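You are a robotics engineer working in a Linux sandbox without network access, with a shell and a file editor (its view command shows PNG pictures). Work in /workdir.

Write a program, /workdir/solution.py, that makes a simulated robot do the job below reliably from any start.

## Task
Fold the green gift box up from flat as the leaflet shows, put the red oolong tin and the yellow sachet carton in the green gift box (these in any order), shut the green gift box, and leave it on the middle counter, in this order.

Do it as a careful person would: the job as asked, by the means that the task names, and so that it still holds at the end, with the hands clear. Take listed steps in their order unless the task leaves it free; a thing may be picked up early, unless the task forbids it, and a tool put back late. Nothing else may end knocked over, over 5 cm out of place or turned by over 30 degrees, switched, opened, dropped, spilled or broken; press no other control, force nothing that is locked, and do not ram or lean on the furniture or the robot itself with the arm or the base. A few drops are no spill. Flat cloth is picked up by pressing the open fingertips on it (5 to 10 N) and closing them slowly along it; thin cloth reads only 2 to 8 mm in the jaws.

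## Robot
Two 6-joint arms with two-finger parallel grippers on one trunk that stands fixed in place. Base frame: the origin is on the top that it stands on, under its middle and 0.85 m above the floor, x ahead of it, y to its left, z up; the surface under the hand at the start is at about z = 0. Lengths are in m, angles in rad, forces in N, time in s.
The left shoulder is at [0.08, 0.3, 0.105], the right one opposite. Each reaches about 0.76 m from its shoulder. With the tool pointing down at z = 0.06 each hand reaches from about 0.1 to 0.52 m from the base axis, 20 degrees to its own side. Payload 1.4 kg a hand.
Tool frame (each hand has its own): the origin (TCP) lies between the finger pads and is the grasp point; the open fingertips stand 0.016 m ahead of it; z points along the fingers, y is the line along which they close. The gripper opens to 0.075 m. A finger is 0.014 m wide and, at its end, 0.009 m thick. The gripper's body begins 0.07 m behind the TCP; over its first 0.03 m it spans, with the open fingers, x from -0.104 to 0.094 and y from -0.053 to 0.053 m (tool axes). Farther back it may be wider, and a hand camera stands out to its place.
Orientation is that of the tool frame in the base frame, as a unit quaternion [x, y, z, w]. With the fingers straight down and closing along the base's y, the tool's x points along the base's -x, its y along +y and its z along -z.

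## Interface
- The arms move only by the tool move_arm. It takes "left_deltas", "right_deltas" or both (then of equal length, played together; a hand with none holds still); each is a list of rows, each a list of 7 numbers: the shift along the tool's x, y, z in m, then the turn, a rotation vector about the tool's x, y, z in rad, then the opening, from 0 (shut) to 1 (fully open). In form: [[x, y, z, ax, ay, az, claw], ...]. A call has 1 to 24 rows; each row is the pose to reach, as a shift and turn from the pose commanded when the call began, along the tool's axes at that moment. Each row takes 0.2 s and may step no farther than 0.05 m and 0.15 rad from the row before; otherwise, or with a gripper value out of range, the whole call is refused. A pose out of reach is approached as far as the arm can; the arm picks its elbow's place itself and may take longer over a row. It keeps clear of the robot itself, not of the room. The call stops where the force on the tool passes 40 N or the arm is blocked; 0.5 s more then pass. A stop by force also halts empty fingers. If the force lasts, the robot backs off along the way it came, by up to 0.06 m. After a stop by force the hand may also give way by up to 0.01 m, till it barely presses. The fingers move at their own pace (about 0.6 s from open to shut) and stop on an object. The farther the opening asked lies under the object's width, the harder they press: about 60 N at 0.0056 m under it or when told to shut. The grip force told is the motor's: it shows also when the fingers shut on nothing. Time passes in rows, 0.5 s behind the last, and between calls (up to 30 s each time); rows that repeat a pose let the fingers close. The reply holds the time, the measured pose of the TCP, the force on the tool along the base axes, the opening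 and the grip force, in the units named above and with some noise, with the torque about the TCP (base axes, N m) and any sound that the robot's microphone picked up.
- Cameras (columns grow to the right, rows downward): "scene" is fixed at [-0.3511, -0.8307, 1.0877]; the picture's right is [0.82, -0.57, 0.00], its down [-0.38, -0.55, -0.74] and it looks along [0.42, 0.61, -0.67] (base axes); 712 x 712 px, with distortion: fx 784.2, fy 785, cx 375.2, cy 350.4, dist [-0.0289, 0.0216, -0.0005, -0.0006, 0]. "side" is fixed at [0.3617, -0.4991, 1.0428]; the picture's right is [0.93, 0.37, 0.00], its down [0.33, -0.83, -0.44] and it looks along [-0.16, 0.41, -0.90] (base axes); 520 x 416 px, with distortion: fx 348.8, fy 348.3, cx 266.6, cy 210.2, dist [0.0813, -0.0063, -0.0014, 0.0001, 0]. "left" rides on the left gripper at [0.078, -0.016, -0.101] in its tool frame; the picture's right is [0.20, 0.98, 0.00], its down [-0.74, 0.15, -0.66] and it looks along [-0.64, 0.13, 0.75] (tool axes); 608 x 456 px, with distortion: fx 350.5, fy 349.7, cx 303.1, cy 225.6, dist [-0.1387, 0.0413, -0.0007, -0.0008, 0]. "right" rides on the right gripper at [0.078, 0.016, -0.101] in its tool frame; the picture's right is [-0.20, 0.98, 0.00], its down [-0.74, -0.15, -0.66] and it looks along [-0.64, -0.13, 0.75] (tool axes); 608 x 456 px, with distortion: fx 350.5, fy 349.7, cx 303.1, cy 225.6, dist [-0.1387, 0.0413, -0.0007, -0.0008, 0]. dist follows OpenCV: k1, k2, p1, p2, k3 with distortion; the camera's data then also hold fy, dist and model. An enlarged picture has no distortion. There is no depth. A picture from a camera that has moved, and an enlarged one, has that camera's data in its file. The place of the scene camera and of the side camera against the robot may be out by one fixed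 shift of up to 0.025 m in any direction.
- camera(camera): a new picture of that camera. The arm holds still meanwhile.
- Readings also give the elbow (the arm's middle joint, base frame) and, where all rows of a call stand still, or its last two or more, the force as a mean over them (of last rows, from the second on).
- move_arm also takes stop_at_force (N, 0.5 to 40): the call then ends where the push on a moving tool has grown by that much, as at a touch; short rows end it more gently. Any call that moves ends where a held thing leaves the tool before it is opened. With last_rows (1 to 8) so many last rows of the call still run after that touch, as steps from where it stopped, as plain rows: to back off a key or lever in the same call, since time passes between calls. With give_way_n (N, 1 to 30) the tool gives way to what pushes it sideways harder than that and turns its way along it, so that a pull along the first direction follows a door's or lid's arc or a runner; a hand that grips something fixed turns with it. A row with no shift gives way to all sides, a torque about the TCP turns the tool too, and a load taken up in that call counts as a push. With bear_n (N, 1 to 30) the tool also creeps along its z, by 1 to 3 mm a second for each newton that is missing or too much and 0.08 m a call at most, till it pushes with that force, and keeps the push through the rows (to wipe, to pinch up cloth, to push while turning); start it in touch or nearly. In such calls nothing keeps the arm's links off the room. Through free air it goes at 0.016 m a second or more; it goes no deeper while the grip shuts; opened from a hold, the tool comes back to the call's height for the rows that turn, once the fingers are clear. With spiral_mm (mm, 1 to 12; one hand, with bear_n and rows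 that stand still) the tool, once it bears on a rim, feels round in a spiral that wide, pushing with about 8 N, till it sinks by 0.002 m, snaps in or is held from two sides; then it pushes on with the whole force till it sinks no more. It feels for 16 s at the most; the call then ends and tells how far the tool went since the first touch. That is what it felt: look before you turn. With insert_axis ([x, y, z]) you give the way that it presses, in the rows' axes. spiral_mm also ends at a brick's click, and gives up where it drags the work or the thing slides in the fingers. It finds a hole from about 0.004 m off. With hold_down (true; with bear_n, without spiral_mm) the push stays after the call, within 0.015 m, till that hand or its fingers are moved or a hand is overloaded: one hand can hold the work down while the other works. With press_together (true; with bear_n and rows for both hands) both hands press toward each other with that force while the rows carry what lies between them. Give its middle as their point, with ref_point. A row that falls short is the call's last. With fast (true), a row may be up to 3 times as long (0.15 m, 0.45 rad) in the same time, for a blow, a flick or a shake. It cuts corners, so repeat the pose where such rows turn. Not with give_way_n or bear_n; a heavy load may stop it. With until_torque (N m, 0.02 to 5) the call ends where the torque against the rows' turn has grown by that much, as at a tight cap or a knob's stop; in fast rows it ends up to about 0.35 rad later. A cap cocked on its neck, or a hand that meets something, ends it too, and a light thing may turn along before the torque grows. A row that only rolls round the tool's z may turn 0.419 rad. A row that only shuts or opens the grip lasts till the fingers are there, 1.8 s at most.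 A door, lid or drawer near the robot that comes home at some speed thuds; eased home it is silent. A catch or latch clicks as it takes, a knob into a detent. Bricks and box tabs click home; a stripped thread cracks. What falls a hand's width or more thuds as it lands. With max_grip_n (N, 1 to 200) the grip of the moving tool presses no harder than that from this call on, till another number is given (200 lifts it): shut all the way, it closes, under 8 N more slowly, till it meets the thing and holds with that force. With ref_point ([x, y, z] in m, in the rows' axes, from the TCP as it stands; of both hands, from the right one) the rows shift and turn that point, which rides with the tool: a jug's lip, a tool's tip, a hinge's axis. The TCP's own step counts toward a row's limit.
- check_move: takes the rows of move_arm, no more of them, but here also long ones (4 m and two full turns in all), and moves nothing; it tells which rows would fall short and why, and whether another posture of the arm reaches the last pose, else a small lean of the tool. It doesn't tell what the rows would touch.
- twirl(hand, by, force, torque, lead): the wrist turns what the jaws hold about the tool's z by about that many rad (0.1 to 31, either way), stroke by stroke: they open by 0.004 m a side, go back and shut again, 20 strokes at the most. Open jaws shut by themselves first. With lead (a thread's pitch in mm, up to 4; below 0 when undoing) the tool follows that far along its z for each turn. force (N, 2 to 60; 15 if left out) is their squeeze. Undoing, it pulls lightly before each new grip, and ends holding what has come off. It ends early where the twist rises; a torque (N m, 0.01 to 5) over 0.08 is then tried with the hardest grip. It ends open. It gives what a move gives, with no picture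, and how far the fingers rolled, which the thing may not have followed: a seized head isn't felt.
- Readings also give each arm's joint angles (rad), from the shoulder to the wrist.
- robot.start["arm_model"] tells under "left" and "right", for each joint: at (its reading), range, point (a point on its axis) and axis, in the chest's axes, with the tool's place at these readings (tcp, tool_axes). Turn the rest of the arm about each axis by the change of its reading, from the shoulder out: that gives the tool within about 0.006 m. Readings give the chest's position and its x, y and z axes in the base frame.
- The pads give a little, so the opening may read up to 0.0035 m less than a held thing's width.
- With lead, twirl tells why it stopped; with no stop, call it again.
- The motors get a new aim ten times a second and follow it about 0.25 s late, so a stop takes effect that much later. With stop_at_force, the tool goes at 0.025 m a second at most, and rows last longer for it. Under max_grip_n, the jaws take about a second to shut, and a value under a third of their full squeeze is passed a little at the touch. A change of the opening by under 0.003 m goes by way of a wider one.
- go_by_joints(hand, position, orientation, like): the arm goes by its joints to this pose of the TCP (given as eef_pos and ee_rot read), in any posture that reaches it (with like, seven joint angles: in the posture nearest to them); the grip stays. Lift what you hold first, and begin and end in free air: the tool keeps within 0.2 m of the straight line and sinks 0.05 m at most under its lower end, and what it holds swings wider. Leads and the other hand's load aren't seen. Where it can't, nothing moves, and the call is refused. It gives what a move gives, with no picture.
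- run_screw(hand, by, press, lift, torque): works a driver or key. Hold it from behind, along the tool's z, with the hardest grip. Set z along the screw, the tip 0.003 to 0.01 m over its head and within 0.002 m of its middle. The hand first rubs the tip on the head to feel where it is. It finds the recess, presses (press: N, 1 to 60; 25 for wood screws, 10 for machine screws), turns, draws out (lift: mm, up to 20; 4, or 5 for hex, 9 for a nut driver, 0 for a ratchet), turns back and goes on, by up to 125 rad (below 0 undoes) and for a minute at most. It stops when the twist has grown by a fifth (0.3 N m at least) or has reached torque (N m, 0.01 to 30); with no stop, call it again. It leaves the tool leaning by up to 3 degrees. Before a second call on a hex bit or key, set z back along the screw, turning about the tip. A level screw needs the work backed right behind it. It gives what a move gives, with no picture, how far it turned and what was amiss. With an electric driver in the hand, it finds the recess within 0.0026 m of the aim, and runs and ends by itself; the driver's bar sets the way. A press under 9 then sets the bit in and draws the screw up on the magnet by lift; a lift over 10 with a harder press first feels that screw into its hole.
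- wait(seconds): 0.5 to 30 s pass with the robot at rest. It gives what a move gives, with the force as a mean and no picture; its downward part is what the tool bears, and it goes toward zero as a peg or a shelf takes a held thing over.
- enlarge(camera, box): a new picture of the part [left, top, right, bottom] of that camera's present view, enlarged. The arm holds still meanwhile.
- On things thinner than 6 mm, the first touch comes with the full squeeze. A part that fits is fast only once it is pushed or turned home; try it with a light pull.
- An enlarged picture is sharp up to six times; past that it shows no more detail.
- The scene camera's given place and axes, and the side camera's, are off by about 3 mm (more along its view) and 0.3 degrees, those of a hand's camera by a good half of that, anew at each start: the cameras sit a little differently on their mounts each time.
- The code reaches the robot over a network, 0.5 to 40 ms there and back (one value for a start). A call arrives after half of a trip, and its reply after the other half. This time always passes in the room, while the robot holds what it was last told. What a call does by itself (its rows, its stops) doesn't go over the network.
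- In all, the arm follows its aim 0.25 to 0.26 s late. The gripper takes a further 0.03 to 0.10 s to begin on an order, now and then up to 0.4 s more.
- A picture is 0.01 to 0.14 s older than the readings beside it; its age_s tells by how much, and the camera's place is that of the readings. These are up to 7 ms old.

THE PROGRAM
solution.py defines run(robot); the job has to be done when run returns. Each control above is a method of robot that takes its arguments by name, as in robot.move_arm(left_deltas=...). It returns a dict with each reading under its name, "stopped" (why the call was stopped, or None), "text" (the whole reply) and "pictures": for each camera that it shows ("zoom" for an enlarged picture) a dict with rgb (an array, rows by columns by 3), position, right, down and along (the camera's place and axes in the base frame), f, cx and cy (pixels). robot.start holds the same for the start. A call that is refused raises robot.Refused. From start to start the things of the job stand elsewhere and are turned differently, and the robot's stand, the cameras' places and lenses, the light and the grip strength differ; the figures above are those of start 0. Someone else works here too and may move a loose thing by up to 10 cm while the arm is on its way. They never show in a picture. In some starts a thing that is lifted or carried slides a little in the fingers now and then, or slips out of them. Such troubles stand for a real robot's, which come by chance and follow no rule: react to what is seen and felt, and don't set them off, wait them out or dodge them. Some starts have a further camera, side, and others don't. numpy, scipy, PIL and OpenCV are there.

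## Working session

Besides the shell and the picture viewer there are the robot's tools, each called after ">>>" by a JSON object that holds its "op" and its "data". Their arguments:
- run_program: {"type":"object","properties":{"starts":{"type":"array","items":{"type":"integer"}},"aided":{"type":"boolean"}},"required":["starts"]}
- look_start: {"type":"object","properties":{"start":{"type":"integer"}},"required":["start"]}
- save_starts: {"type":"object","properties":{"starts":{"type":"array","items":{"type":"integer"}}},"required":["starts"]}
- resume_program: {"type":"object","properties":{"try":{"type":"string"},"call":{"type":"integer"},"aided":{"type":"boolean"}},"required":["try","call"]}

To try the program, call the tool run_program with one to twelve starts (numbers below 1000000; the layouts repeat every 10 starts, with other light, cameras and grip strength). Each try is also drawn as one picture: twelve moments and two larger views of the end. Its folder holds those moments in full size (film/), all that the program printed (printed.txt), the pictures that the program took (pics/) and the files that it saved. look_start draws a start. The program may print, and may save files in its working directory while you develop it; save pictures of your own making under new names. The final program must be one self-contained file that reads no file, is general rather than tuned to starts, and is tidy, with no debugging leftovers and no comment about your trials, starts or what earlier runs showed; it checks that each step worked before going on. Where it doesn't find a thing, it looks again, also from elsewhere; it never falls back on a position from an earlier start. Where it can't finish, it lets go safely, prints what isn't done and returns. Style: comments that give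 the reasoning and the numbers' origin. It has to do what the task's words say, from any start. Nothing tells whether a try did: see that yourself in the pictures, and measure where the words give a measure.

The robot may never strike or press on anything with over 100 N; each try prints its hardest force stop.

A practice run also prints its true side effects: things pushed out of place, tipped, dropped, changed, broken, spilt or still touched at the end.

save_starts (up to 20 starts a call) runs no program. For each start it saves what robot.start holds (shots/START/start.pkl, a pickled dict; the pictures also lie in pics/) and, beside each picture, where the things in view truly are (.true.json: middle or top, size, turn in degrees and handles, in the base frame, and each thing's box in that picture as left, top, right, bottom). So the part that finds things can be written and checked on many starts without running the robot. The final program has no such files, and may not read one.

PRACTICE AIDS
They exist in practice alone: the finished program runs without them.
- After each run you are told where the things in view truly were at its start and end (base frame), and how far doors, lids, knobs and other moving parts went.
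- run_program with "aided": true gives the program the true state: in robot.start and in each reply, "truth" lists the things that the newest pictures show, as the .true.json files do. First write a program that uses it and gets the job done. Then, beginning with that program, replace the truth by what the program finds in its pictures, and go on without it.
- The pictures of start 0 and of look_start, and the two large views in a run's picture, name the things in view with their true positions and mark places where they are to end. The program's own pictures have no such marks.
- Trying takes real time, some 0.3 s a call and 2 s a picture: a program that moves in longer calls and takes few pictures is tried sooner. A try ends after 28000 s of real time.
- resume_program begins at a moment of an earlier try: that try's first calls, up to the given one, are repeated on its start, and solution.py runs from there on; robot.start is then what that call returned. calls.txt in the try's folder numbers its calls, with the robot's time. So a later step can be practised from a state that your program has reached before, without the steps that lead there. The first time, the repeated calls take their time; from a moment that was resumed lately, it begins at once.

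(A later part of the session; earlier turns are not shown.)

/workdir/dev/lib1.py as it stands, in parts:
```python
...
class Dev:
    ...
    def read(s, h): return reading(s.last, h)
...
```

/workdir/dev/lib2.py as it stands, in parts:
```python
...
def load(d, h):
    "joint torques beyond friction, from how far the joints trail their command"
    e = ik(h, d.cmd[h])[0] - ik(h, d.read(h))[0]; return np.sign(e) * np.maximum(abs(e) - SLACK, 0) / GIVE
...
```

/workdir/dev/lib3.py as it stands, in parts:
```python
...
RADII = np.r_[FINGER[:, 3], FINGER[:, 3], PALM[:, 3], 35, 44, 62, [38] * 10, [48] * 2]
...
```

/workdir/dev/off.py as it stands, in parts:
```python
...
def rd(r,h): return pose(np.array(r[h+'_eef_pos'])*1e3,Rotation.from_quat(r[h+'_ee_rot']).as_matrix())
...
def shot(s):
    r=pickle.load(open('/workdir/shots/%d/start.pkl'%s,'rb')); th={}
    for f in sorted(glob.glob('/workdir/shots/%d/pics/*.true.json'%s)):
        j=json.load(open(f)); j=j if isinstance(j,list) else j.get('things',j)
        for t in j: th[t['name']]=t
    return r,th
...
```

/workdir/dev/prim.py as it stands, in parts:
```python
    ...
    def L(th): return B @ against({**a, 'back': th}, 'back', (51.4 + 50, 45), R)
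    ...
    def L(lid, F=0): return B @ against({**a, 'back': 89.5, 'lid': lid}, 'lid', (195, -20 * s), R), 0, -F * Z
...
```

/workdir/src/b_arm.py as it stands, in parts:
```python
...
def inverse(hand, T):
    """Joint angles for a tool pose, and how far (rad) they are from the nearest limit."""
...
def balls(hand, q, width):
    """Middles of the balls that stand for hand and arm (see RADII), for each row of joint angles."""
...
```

View /tmp/m.png

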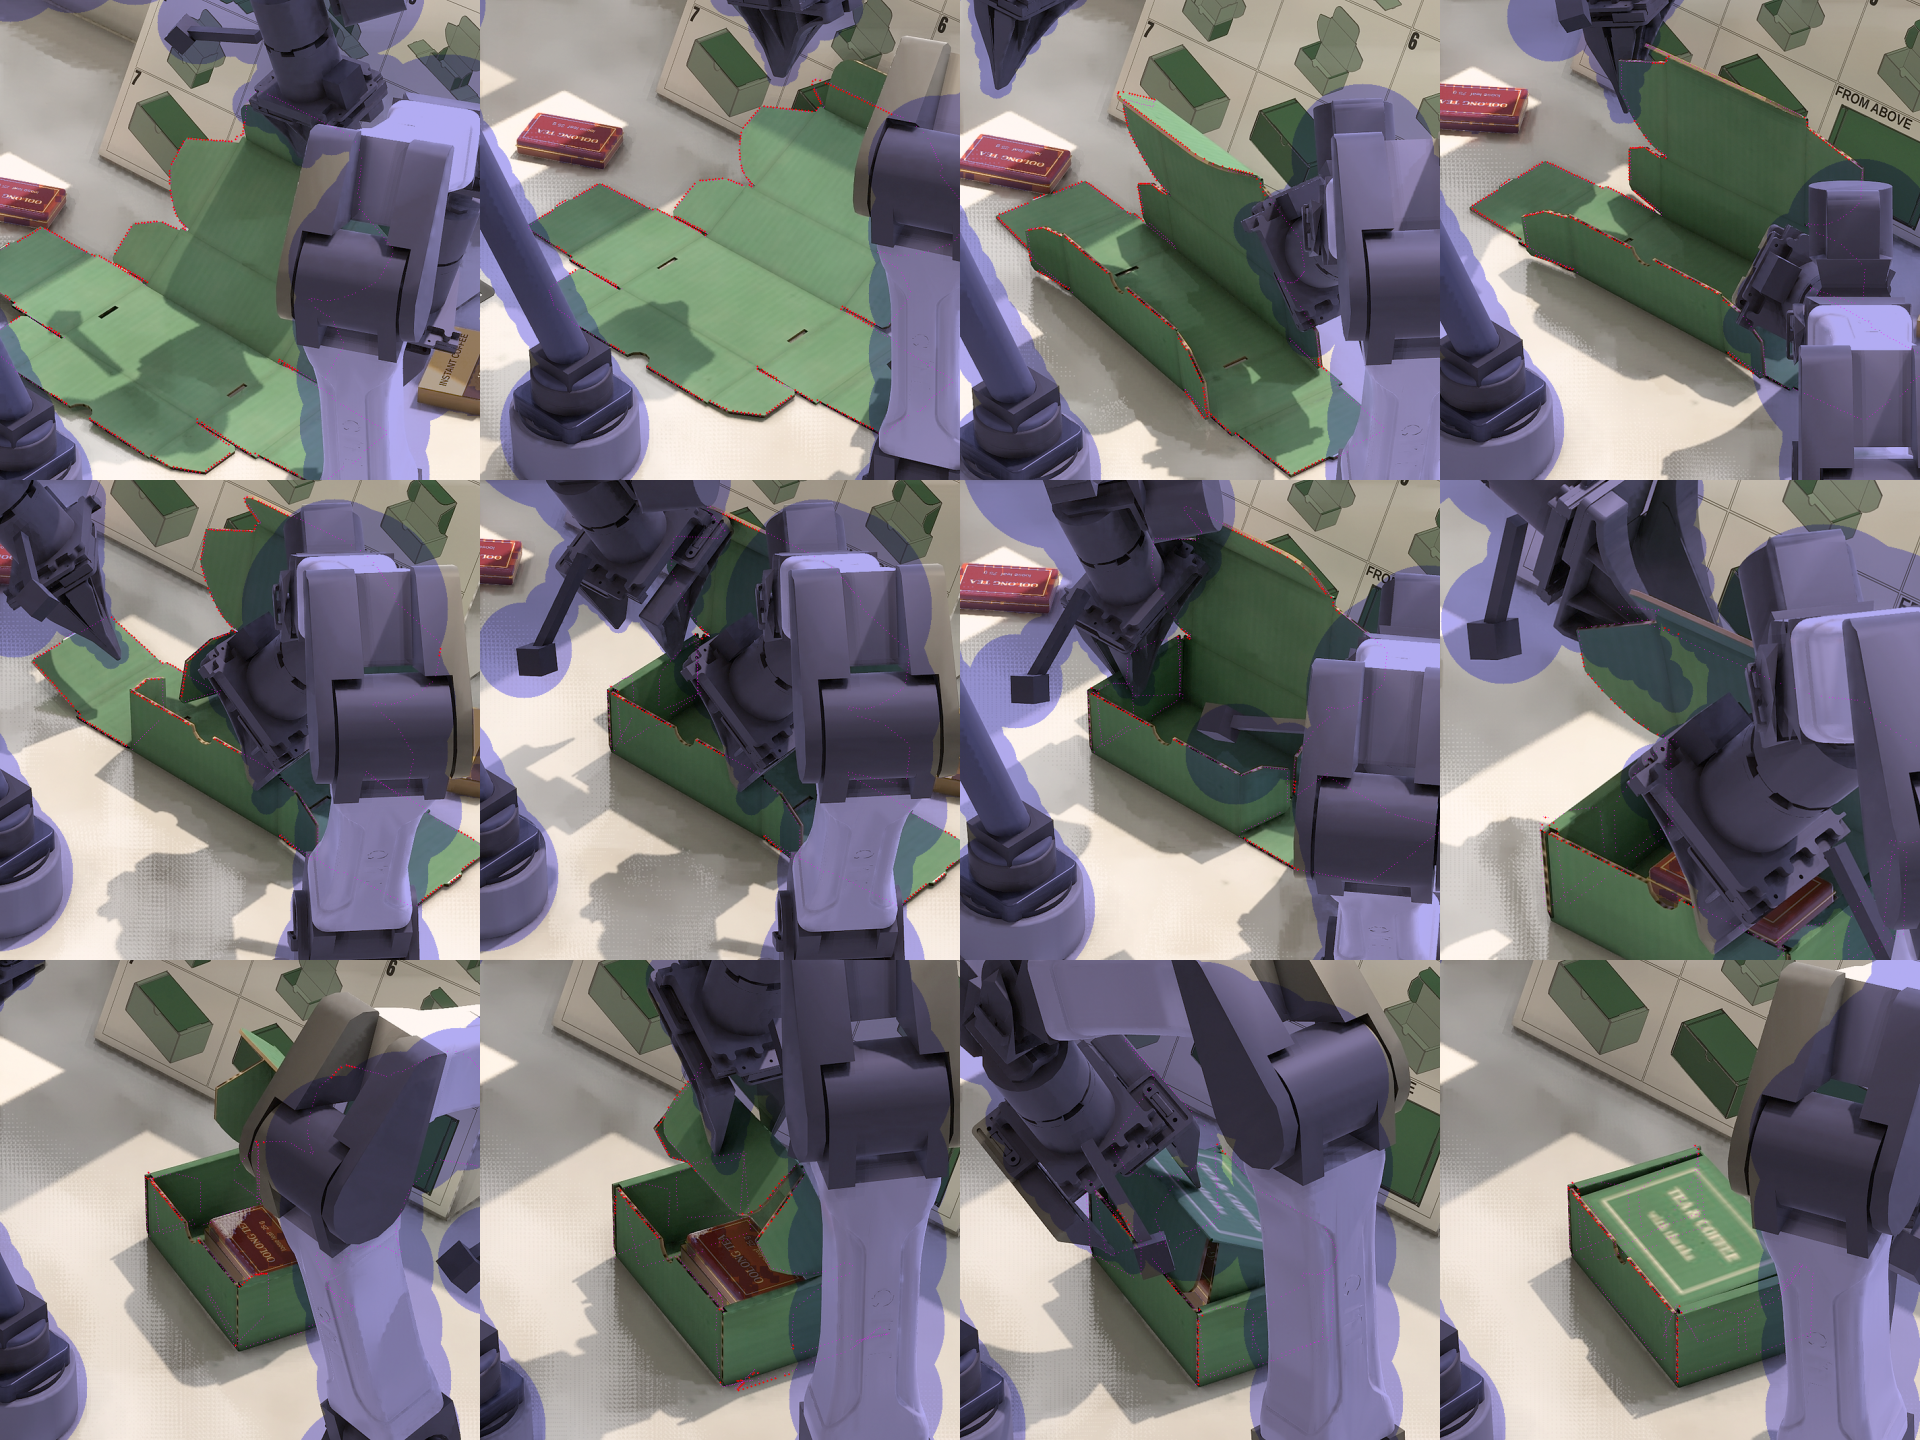

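```bash
cd /workdir/dev; python - <<'E'
import glob,pickle,re,collections
S=collections.Counter(); L=collections.Counter(); ex={}; keys=set()
for f in sorted(glob.glob('/workdir/runs/*/log.pkl')):
    try: log=pickle.load(open(f,'rb'))
    except Exception as e: continue
    for e in log:
        keys|=set(e)
        if e.get('stopped'): k=re.sub(r'-?[\d.]+','#',e['stopped']); S[k]+=1; ex[k]=e
        for l in e.get('text','').split('\n'):
            if not re.match(r'(left|right|chest)[_ ]\w|time_s',l): L[re.sub(r'-?[\d.]+','#',l)[:330]]+=1
for k,v in S.items(): print(v,k)
print()
for k,v in L.most_common(22): print(v,k)
print(keys)
e=[e for k,e in ex.items() if 'left the tool' in k][0]; print(e['text'][:400], len(e['kw'].get('left_deltas',e['kw'].get('right_deltas'))))
E
python - <<'E'
import os; os.chdir('/workdir/dev'); exec(open('off.py').read())
for s in range(10):
    r,th=shot(s); print(s,[(k[:14],[round(x*1e3) for x in v.get('centre',v.get('top'))[:2]],[round(x*1e3) for x in v['size']]) for k,v in th.items() if 'size' in v and 'centre' in v and -100<v['centre'][0]*1e3<600 and abs(v['centre'][1])<.85 and v['centre'][2]>-.01 and not any(w in k for w in ('green gift','oolong','sachet'))])
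E
```

```text
1 stopped in row # (right hand): the force on the tool changed by as much as was asked; the commanded pose now lies on the row's line, as far along as the tool got
6 stopped in row # (right hand): the force on the tool passed its limit at # N (the readings are from after the stop); the commanded pose is now the measured one
13 stopped in row # (left hand): the force on the tool passed its limit at # N (the readings are from after the stop); the commanded pose is now the measured one
25 stopped in row # (left hand): the held thing left the tool; the commanded pose is now the measured one
6 stopped in row # (right hand): the held thing left the tool; the commanded pose is now the measured one

2188 taken
1387 # times; it has an f, cx and cy of its own
207 stops so far: #, the hardest at # N
25 stopped in row # (left hand): the held thing left the tool; the commanded pose is now the measured one
21 heard: click
13 stopped in row # (left hand): the force on the tool passed its limit at # N (the readings are from after the stop); the commanded pose is now the measured one
6 stopped in row # (right hand): the force on the tool passed its limit at # N (the readings are from after the stop); the commanded pose is now the measured one
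6 the left forearm leant on something, up to # N
6 stopped in row # (right hand): the held thing left the tool; the commanded pose is now the measured one
3 the right forearm leant on something, up to # N
1 stopped in row # (right hand): the force on the tool changed by as much as was asked; the commanded pose now lies on the row's line, as far along as the tool got
{'3.76 times; it has an f, cx and cy of its own', 'right_wrist_torque', 'stopped in row 6 (left hand)', 'chest axes', '6.04 times; it has an f, cx and cy of its own', '3.83 times; it has an f, cx and cy of its own', 'left_gripper_width', 'left_mean force', "left joints allow a turn about the tool's z of", 'right_wrist_force', '3.98 times; it has an f, cx and cy of its own', '5.65 times; it has an f, cx and cy of its own', 'the right forearm leant on something, up to 7 N', '3.80 times; it has an f, cx and cy of its own', 'left_wrist_torque', '4.16 times; it has an f, cx and cy of its own', '4.07 times; it has an f, cx and cy of its own', '3.89 times; it has an f, cx and cy of its own', '9.93 times; it has an f, cx and cy of its own', 'kw', 'stopped in row 7 (left hand)', '4.21 times; it has an f, cx and cy of its own', '3.75 times; it has an f, cx and cy of its own', 'stopped in row 5 (left hand)', 'taken', 'stops so far', 'stopped in row 12 (left hand)', '3.97 times; it has an f, cx and cy of its own', 'left hand out of reach, approached as far as the arm can', 'right_still pressing with', '6.03 times; it has an f, cx and cy of its own', '4.71 times; it has an f, cx and cy of its own', 'stopped in row 3 (right hand)', '10.79 times; it has an f, cx and cy of its own', '3.81 times; it has an f, cx and cy of its own', '2.87 times; it has an f, cx and cy of its own', '5.69 times; it has an f, cx and cy of its own',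 '4.68 times; it has an f, cx and cy of its own', 'stopped in row 12 (right hand)', 'truth', '5.83 times; it has an f, cx and cy of its own', '4.65 times; it has an f, cx and cy of its own', 'the left forearm leant on something, up to 26 N', '4.04 times; it has an f, cx and cy of its own', '3.51 times; it has an f, cx and cy of its own', 'stopped', '5.61 times; it has an f, cx and cy of its own', 'stopped in row 4 (right hand)', 'stopped in row 7 (right hand)', '4.00 times; it has an f, cx and cy of its own', '7.31 times; it has an f, cx and cy of its own', 'stopped in row 1 (right hand)', '4.24 times; it has an f, cx and cy of its own', '3.95 times; it has an f, cx and cy of its own', '5.82 times; it has an f, cx and cy of its own', '3.65 times; it has an f, cx and cy of its own', 'right hand would fall short', 'left_wrist_force', 'stopped in row 9 (right hand)', '4.42 times; it has an f, cx and cy of its own', '4.86 times; it has an f, cx and cy of its own', '3.37 times; it has an f, cx and cy of its own', '3.63 times; it has an f, cx and cy of its own', 'the left forearm leant on something, up to 12 N', 'stopped in row 3 (left hand)', '4.96 times; it has an f, cx and cy of its own', '4.09 times; it has an f, cx and cy of its own', '3.87 times; it has an f, cx and cy of its own', '3.91 times; it has an f, cx and cy of its own', 'pics', 'arm_model', 'right_elbow', '5.30 times; it has an f, cx and cy of its own', 'the left forearm leant on something, up to 18 N', 'right_finger_force', 'left_finger_force', 'chest position', 'right_eef_pos', '4.90 times; it has an f, cx and cy of its own', '3.72 times; it has an f, cx and cy of its own', '5.51 times; it has an f, cx and cy of its own', 'left_ee_rot', 'what', 'stopped in row 10 (left hand)', 'the left forearm leant on something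, up to 17 N', '2.06 times; it has an f, cx and cy of its own', '3.84 times; it has an f, cx and cy of its own', '3.57 times; it has an f, cx and cy of its own', 'right_mean force', 'left_eef_pos', '7.49 times; it has an f, cx and cy of its own', 'heard', 'left_elbow', 'right_ee_rot', "right joints allow a turn about the tool's z of", '4.63 times; it has an f, cx and cy of its own', 'state', '3.59 times; it has an f, cx and cy of its own', '2.89 times; it has an f, cx and cy of its own', '6.25 times; it has an f, cx and cy of its own', '3.92 times; it has an f, cx and cy of its own', '5.88 times; it has an f, cx and cy of its own', '2.64 times; it has an f, cx and cy of its own', '3.93 times; it has an f, cx and cy of its own', '4.89 times; it has an f, cx and cy of its own', '5.78 times; it has an f, cx and cy of its own', 'the right forearm leant on something, up to 5 N', '3.78 times; it has an f, cx and cy of its own', '4.62 times; it has an f, cx and cy of its own', '3.69 times; it has an f, cx and cy of its own', '5.79 times; it has an f, cx and cy of its own', '4.45 times; it has an f, cx and cy of its own', '3.85 times; it has an f, cx and cy of its own', '4.02 times; it has an f, cx and cy of its own', '4.39 times; it has an f, cx and cy of its own', '8.27 times; it has an f, cx and cy of its own', 'time_s', 'the left forearm leant on something, up to 20 N', '6.18 times; it has an f, cx and cy of its own', 'n', 'left_joint angles', '5.23 times; it has an f, cx and cy of its own', '4.78 times; it has an f, cx and cy of its own', '6.30 times; it has an f, cx and cy of its own', 'right_gripper_width', '5.98 times; it has an f, cx and cy of its own', 'stopped in row 4 (left hand)', 'stopped in row 6 (right hand)', '7.50 times; it has an f, cx and cy of its own', 'cmd',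 'right_joint angles', 'right hand out of reach, approached as far as the arm can', '3.58 times; it has an f, cx and cy of its own', '4.18 times; it has an f, cx and cy of its own', 'stopped in row 2 (left hand)', 'stopped in row 5 (right hand)', 'text'}
time_s: 874.8
left_eef_pos: [0.299, 0.0341, 0.1403]
left_ee_rot: [0.574, 0.544, -0.414, 0.451]
left_wrist_force: [1.2, 0.0, 1.0]
left_mean force: [-5.66, -1.68, -1.1]
left_wrist_torque: [-0.1, 0.05, -0.02]
left_gripper_width: 0.0131
left_finger_force: 2.2
left_joint angles: [0.461, -0.208, 0.0, 2.438, -0.15, 0.534, -0.52]
left_elbow: [0.0289, 0.3171, 0.3617]
right_eef_pos: [0.1944, -0.0468, 0.0511 5
0 [('gift box leafl', [501, 184], [420, 193, 265]), ('white cutlery ', [444, -588], [64, 148, 128])]
1 []
2 [('gift box leafl', [498, 100], [420, 193, 265])]
3 [('gift box leafl', [498, 119], [420, 193, 265])]
4 [('gift box leafl', [502, 128], [420, 193, 265])]
5 [('gift box leafl', [502, 92], [420, 193, 265])]
6 [('white cutlery ', [444, -588], [64, 148, 128])]
7 [('white cutlery ', [444, -588], [64, 148, 128])]
8 [('gift box leafl', [451, 119], [420, 193, 265])]
9 [('gift box leafl', [504, 117], [420, 193, 265])]
```

```bash
cd /workdir/dev; python - <<'E'
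exec(open('off.py').read()); import re
seen=set()
for f in sorted(glob.glob('/workdir/runs/*/log.pkl')):
    try: log=pickle.load(open(f,'rb'))
    except Exception as e: continue
    for e in log:
        m=re.search(r'the (\w+) forearm leant.*',e.get('text',''))
        if m and (e['n'],e['time_s']) not in seen:
            seen.add((e['n'],e['time_s'])); h=m.group(1); T=rd(e,h); q=inverse(h,T)[0]; o=OTHER[h]
            A=balls(h,q,40)[0]; B=balls(o,inverse(o,rd(e,o))[0],40)[0]
            d=(norm(A[:,None]-B,axis=2)-RADII[:,None]-RADII); i,j=np.unravel_index(d.argmin(),d.shape)
            print(f[14:24],e['n'],m.group(0)[4:],T[:3,3].round(),np.degrees(q).round(),'other %.0f (%d,%d)'%(d.min(),i-IN_HAND,j-IN_HAND),'wrist',A[IN_HAND+2].round())
E
```

```text
019_start5 17 right forearm leant on something, up to 7 N [142.   6.  24.] [ 74.   4. 125.  29.  -4.  -9.] other 18 (1,-3) wrist [132. -49. 249.]
019_start5 19 right forearm leant on something, up to 7 N [142.   6.  24.] [ 74.   4. 125.  29.  -4.  -9.] other 45 (1,-3) wrist [132. -49. 249.]
026_start5 31 right forearm leant on something, up to 5 N [120. 108.  23.] [ 84.  23. 101.  33.   4.  -4.] other 63 (1,10) wrist [100.  52. 247.]
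034_start9 86 left forearm leant on something, up to 18 N [323. 109.  39.] [-34.  41.  74.  87.  16.  55.] other 236 (2,-22) wrist [422.  54. 242.]
034_start9 88 left forearm leant on something, up to 20 N [321. 108.  38.] [-34.  40.  75.  87.  16.  55.] other 235 (2,-22) wrist [420.  54. 241.]
034_start9 90 left forearm leant on something, up to 17 N [316. 105.  38.] [-35.  41.  75.  87.  16.  55.] other 228 (2,-22) wrist [416.  48. 240.]
034_start9 91 left forearm leant on something, up to 26 N [325. 104.  37.] [-35.  42.  73.  87.  16.  56.] other 231 (2,-22) wrist [424.  50. 239.]
062_start9 189 left forearm leant on something, up to 12 N [154.  18. 100.] [-79.  15.  94.  71. -12.   9.] other 2 (1,2) wrist [124. -34. 320.]
062_start9 190 left forearm leant on something, up to 20 N [151.  17.  98.] [-79.  15.  94.  71. -10.  12.] other 2 (1,2) wrist [123. -34. 319.]
```

```bash
cd /workdir/dev; df -h /workdir | tail -1; du -sh /workdir/runs; nproc; python - <<'E'
import glob,pickle,re
n=0
for f in sorted(glob.glob('/workdir/runs/*/log.pkl')):
    try: log=pickle.load(open(f,'rb'))
    except Exception as e: continue
    for e in log:
        for l in e.get('text','').split('\n'):
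            if ('out of reach' in l or 'would fall' in l) and n<5: n+=1; print(f[14:24],l[:420])
e=[e for e in log if e['what']=='enlarge'][-1]; print(e['text'][:300], [k for k in e if k not in ('truth','state','text')]); print(e['kw'])
e=[e for e in log if e['what']=='move_arm'][-1]; print(e['left_ee_rot'],e['left_eef_pos'],e['left_joint angles'])
E
python -c "
import cv2;print(cv2.imread('/workdir/runs/082_start9/pics/512_zoom.png').shape)"; cat /workdir/runs/082_start9/calls.txt | tail -4; cat /workdir/runs/082_start9/printed.txt | cut -c1-200
```

```text
/dev/vda        252G  2.4G   79G   3% /
867M	/workdir/runs
2
003_start1 right hand would fall short: row 2 (row 2: joint 4 at its end (1 is at the shoulder); short by 0.329 m and 0.0 rad; no clear posture reaches the last pose from here)
017_start3 right hand out of reach, approached as far as the arm can: row 2 (row 2: joint 4 at its end (1 is at the shoulder); short by 0.009 m and 0.035 rad)
019_start3 left hand out of reach, approached as far as the arm can: row 8 (row 8: the arm would meet the other arm; short by 0.007 m and 0.0 rad)
019_start3 left hand out of reach, approached as far as the arm can: row 1 (row 1: the arm would meet the other arm; short by 0.02 m and 0.017 rad)
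019_start3 left hand out of reach, approached as far as the arm can: row 1 (row 1: the arm would meet the other arm; short by 0.031 m and 0.0 rad)
4.45 times; it has an f, cx and cy of its own ['stopped', '4.45 times; it has an f, cx and cy of its own', 'what', 'n', 'kw', 'pics']
{'camera': 'scene', 'box': [299, 282, 459, 442]}
[-0.001, 1.0, 0.027, 0.01] [0.1967, 0.3029, 0.1083] [0.033, -0.372, 0.0, 2.19, 1.306, 1.625, 0.035]
(712, 712, 3)
438 907.7 s enlarge
439 910.7 s move_arm
440 931.3 s wait
441 931.3 s enlarge
    [244. -20.   2.] -21 t0 | back=88 bearL=89 bearR=89 fearL=89 fearR=89 front=90 innerL=96 innerR=88 outerL=90 outerR=90 topL=84 topR=92 tuck=50 wingL=93 wingR=81
410 (0, 85) r [ 36.8   1.7 163.7] e[-3.  3.  1.] r[ 0.  0. -0.] F[-5. -5. -2.] w54 [244. -20.   2.] -21 t0 | lid=2 tuck=82
412 (0, 105) r [ 38.3   0.4 148.6] e[-2.  1.  0.] r[ 0.  1. -1.] F[-2.  1.  5.] w54 [244. -20.   2.] -21 t0 | tuck=101
414 (0, 122) r [ 38.2   0.3 138.8] e[-3.  1.  0.] r[ 1.  1. -1.] F[4. 3. 5.] w47 [244. -20.   2.] -21 t1 | tuck=116
416 (5, 118) r [ 23.8   1.2 137.2] e[-3.  1. -2.] r[-0.  0. -1.] F[5. 3. 3.] w40 [245. -22.   2.] -20 t0 | back=90 lid=6
418 (18, 116) r [  2.3   0.8 129.5] e[-7.  2. -2.] r[-0.  2.  0.] F[5. 2. 6.] w38 [245. -22.   2.] -20 t0 | lid=22 tuck=113
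420 (33, 115) r [ -6.7  -0.3 115.8] e[-3. -1. -3.] r[-0.  0. -0.] F[-0. -2.  1.] w38 [243. -21.   2.] -20 t0 | lid=32 tuck=120 wingR=86
422 (46, 115) r [-16.9  -0.6 102.1] e[-4. -0. -1.] r[-0.  1.  0.] F[-0. -0.  6.] w41 [242. -20.   2.] -20 t0 | lid=45 tuck=116 wingR=88
424 (57, 115) r [-23.4  -0.2  83.8] e[-4.  1. -5.] r[-1.  1.  0.] F[-1. -4.  4.] w40 [243. -20.   2.] -20 t0 | lid=60
STOP 425 stopped in row 3 (right hand): the held thing left the tool; the commanded pose is now the measured one
427 (68, 112) r [-34.6   1.3  77. ] e[-4.  2. -3.] r[-0.  1.  1.] F[ 0. -4.  0.] w33 [246. -21.   2.] -20 t0 | lid=70 tuck=108
429 open r [-42.3   2.6  79.1] e[ 5. -0.  4.] r[-1. -1.  0.] F[ 2. -4.  1.] w70 [243. -20.   2.] -20 t0 | lid=59 tuck=107
431 78 r [-50.7   1.6  62.3] e[-1.  0. -1.] r[-1. -0.  1.] F[ 0. -5.  1.] w70 [242. -20.   2.] -20 t0 | lid=75 tuck=102
433 90 r [-54.2   2.6  46.3] e[-2.  2. -1.] r[-1.  0.  1.] F[ 2. -2.  4.] w70 [242. -20.   2.] -20 t0 | front=89 lid=88 tuck=91
436 pressed r [-56.    0.9  42.8] e[-4.  1. -5.] r[-1.  1.  1.] F[1. 0. 7.] w70 [242. -20.   2.] -20 t0 | lid=91 tuck=88
438 left r [-52.6   0.9 106.6] e[-1. -1. -1.] r[-1.  1.  1.] F[-0.  1. -3.] w70 [242. -20.   2.] -20 t0 | 
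441 end r [  64.1 -224.6   90.1] e[-5. -3.  0.] r[-0.  2.  0.] F[ 1.  1. -1.] w70 [242. -20.   2.] -20 t0 | 
{'front': 89, 'back': 91, 'lid': 91, 'tuck': 88, 'fearL': 89, 'bearL': 89, 'wingL': 93, 'outerL': 90, 'topL': 84, 'innerL': 96, 'fearR': 89, 'bearR': 90, 'wingR': 89, 'outerR': 90, 'topR': 92, 'innerR
```

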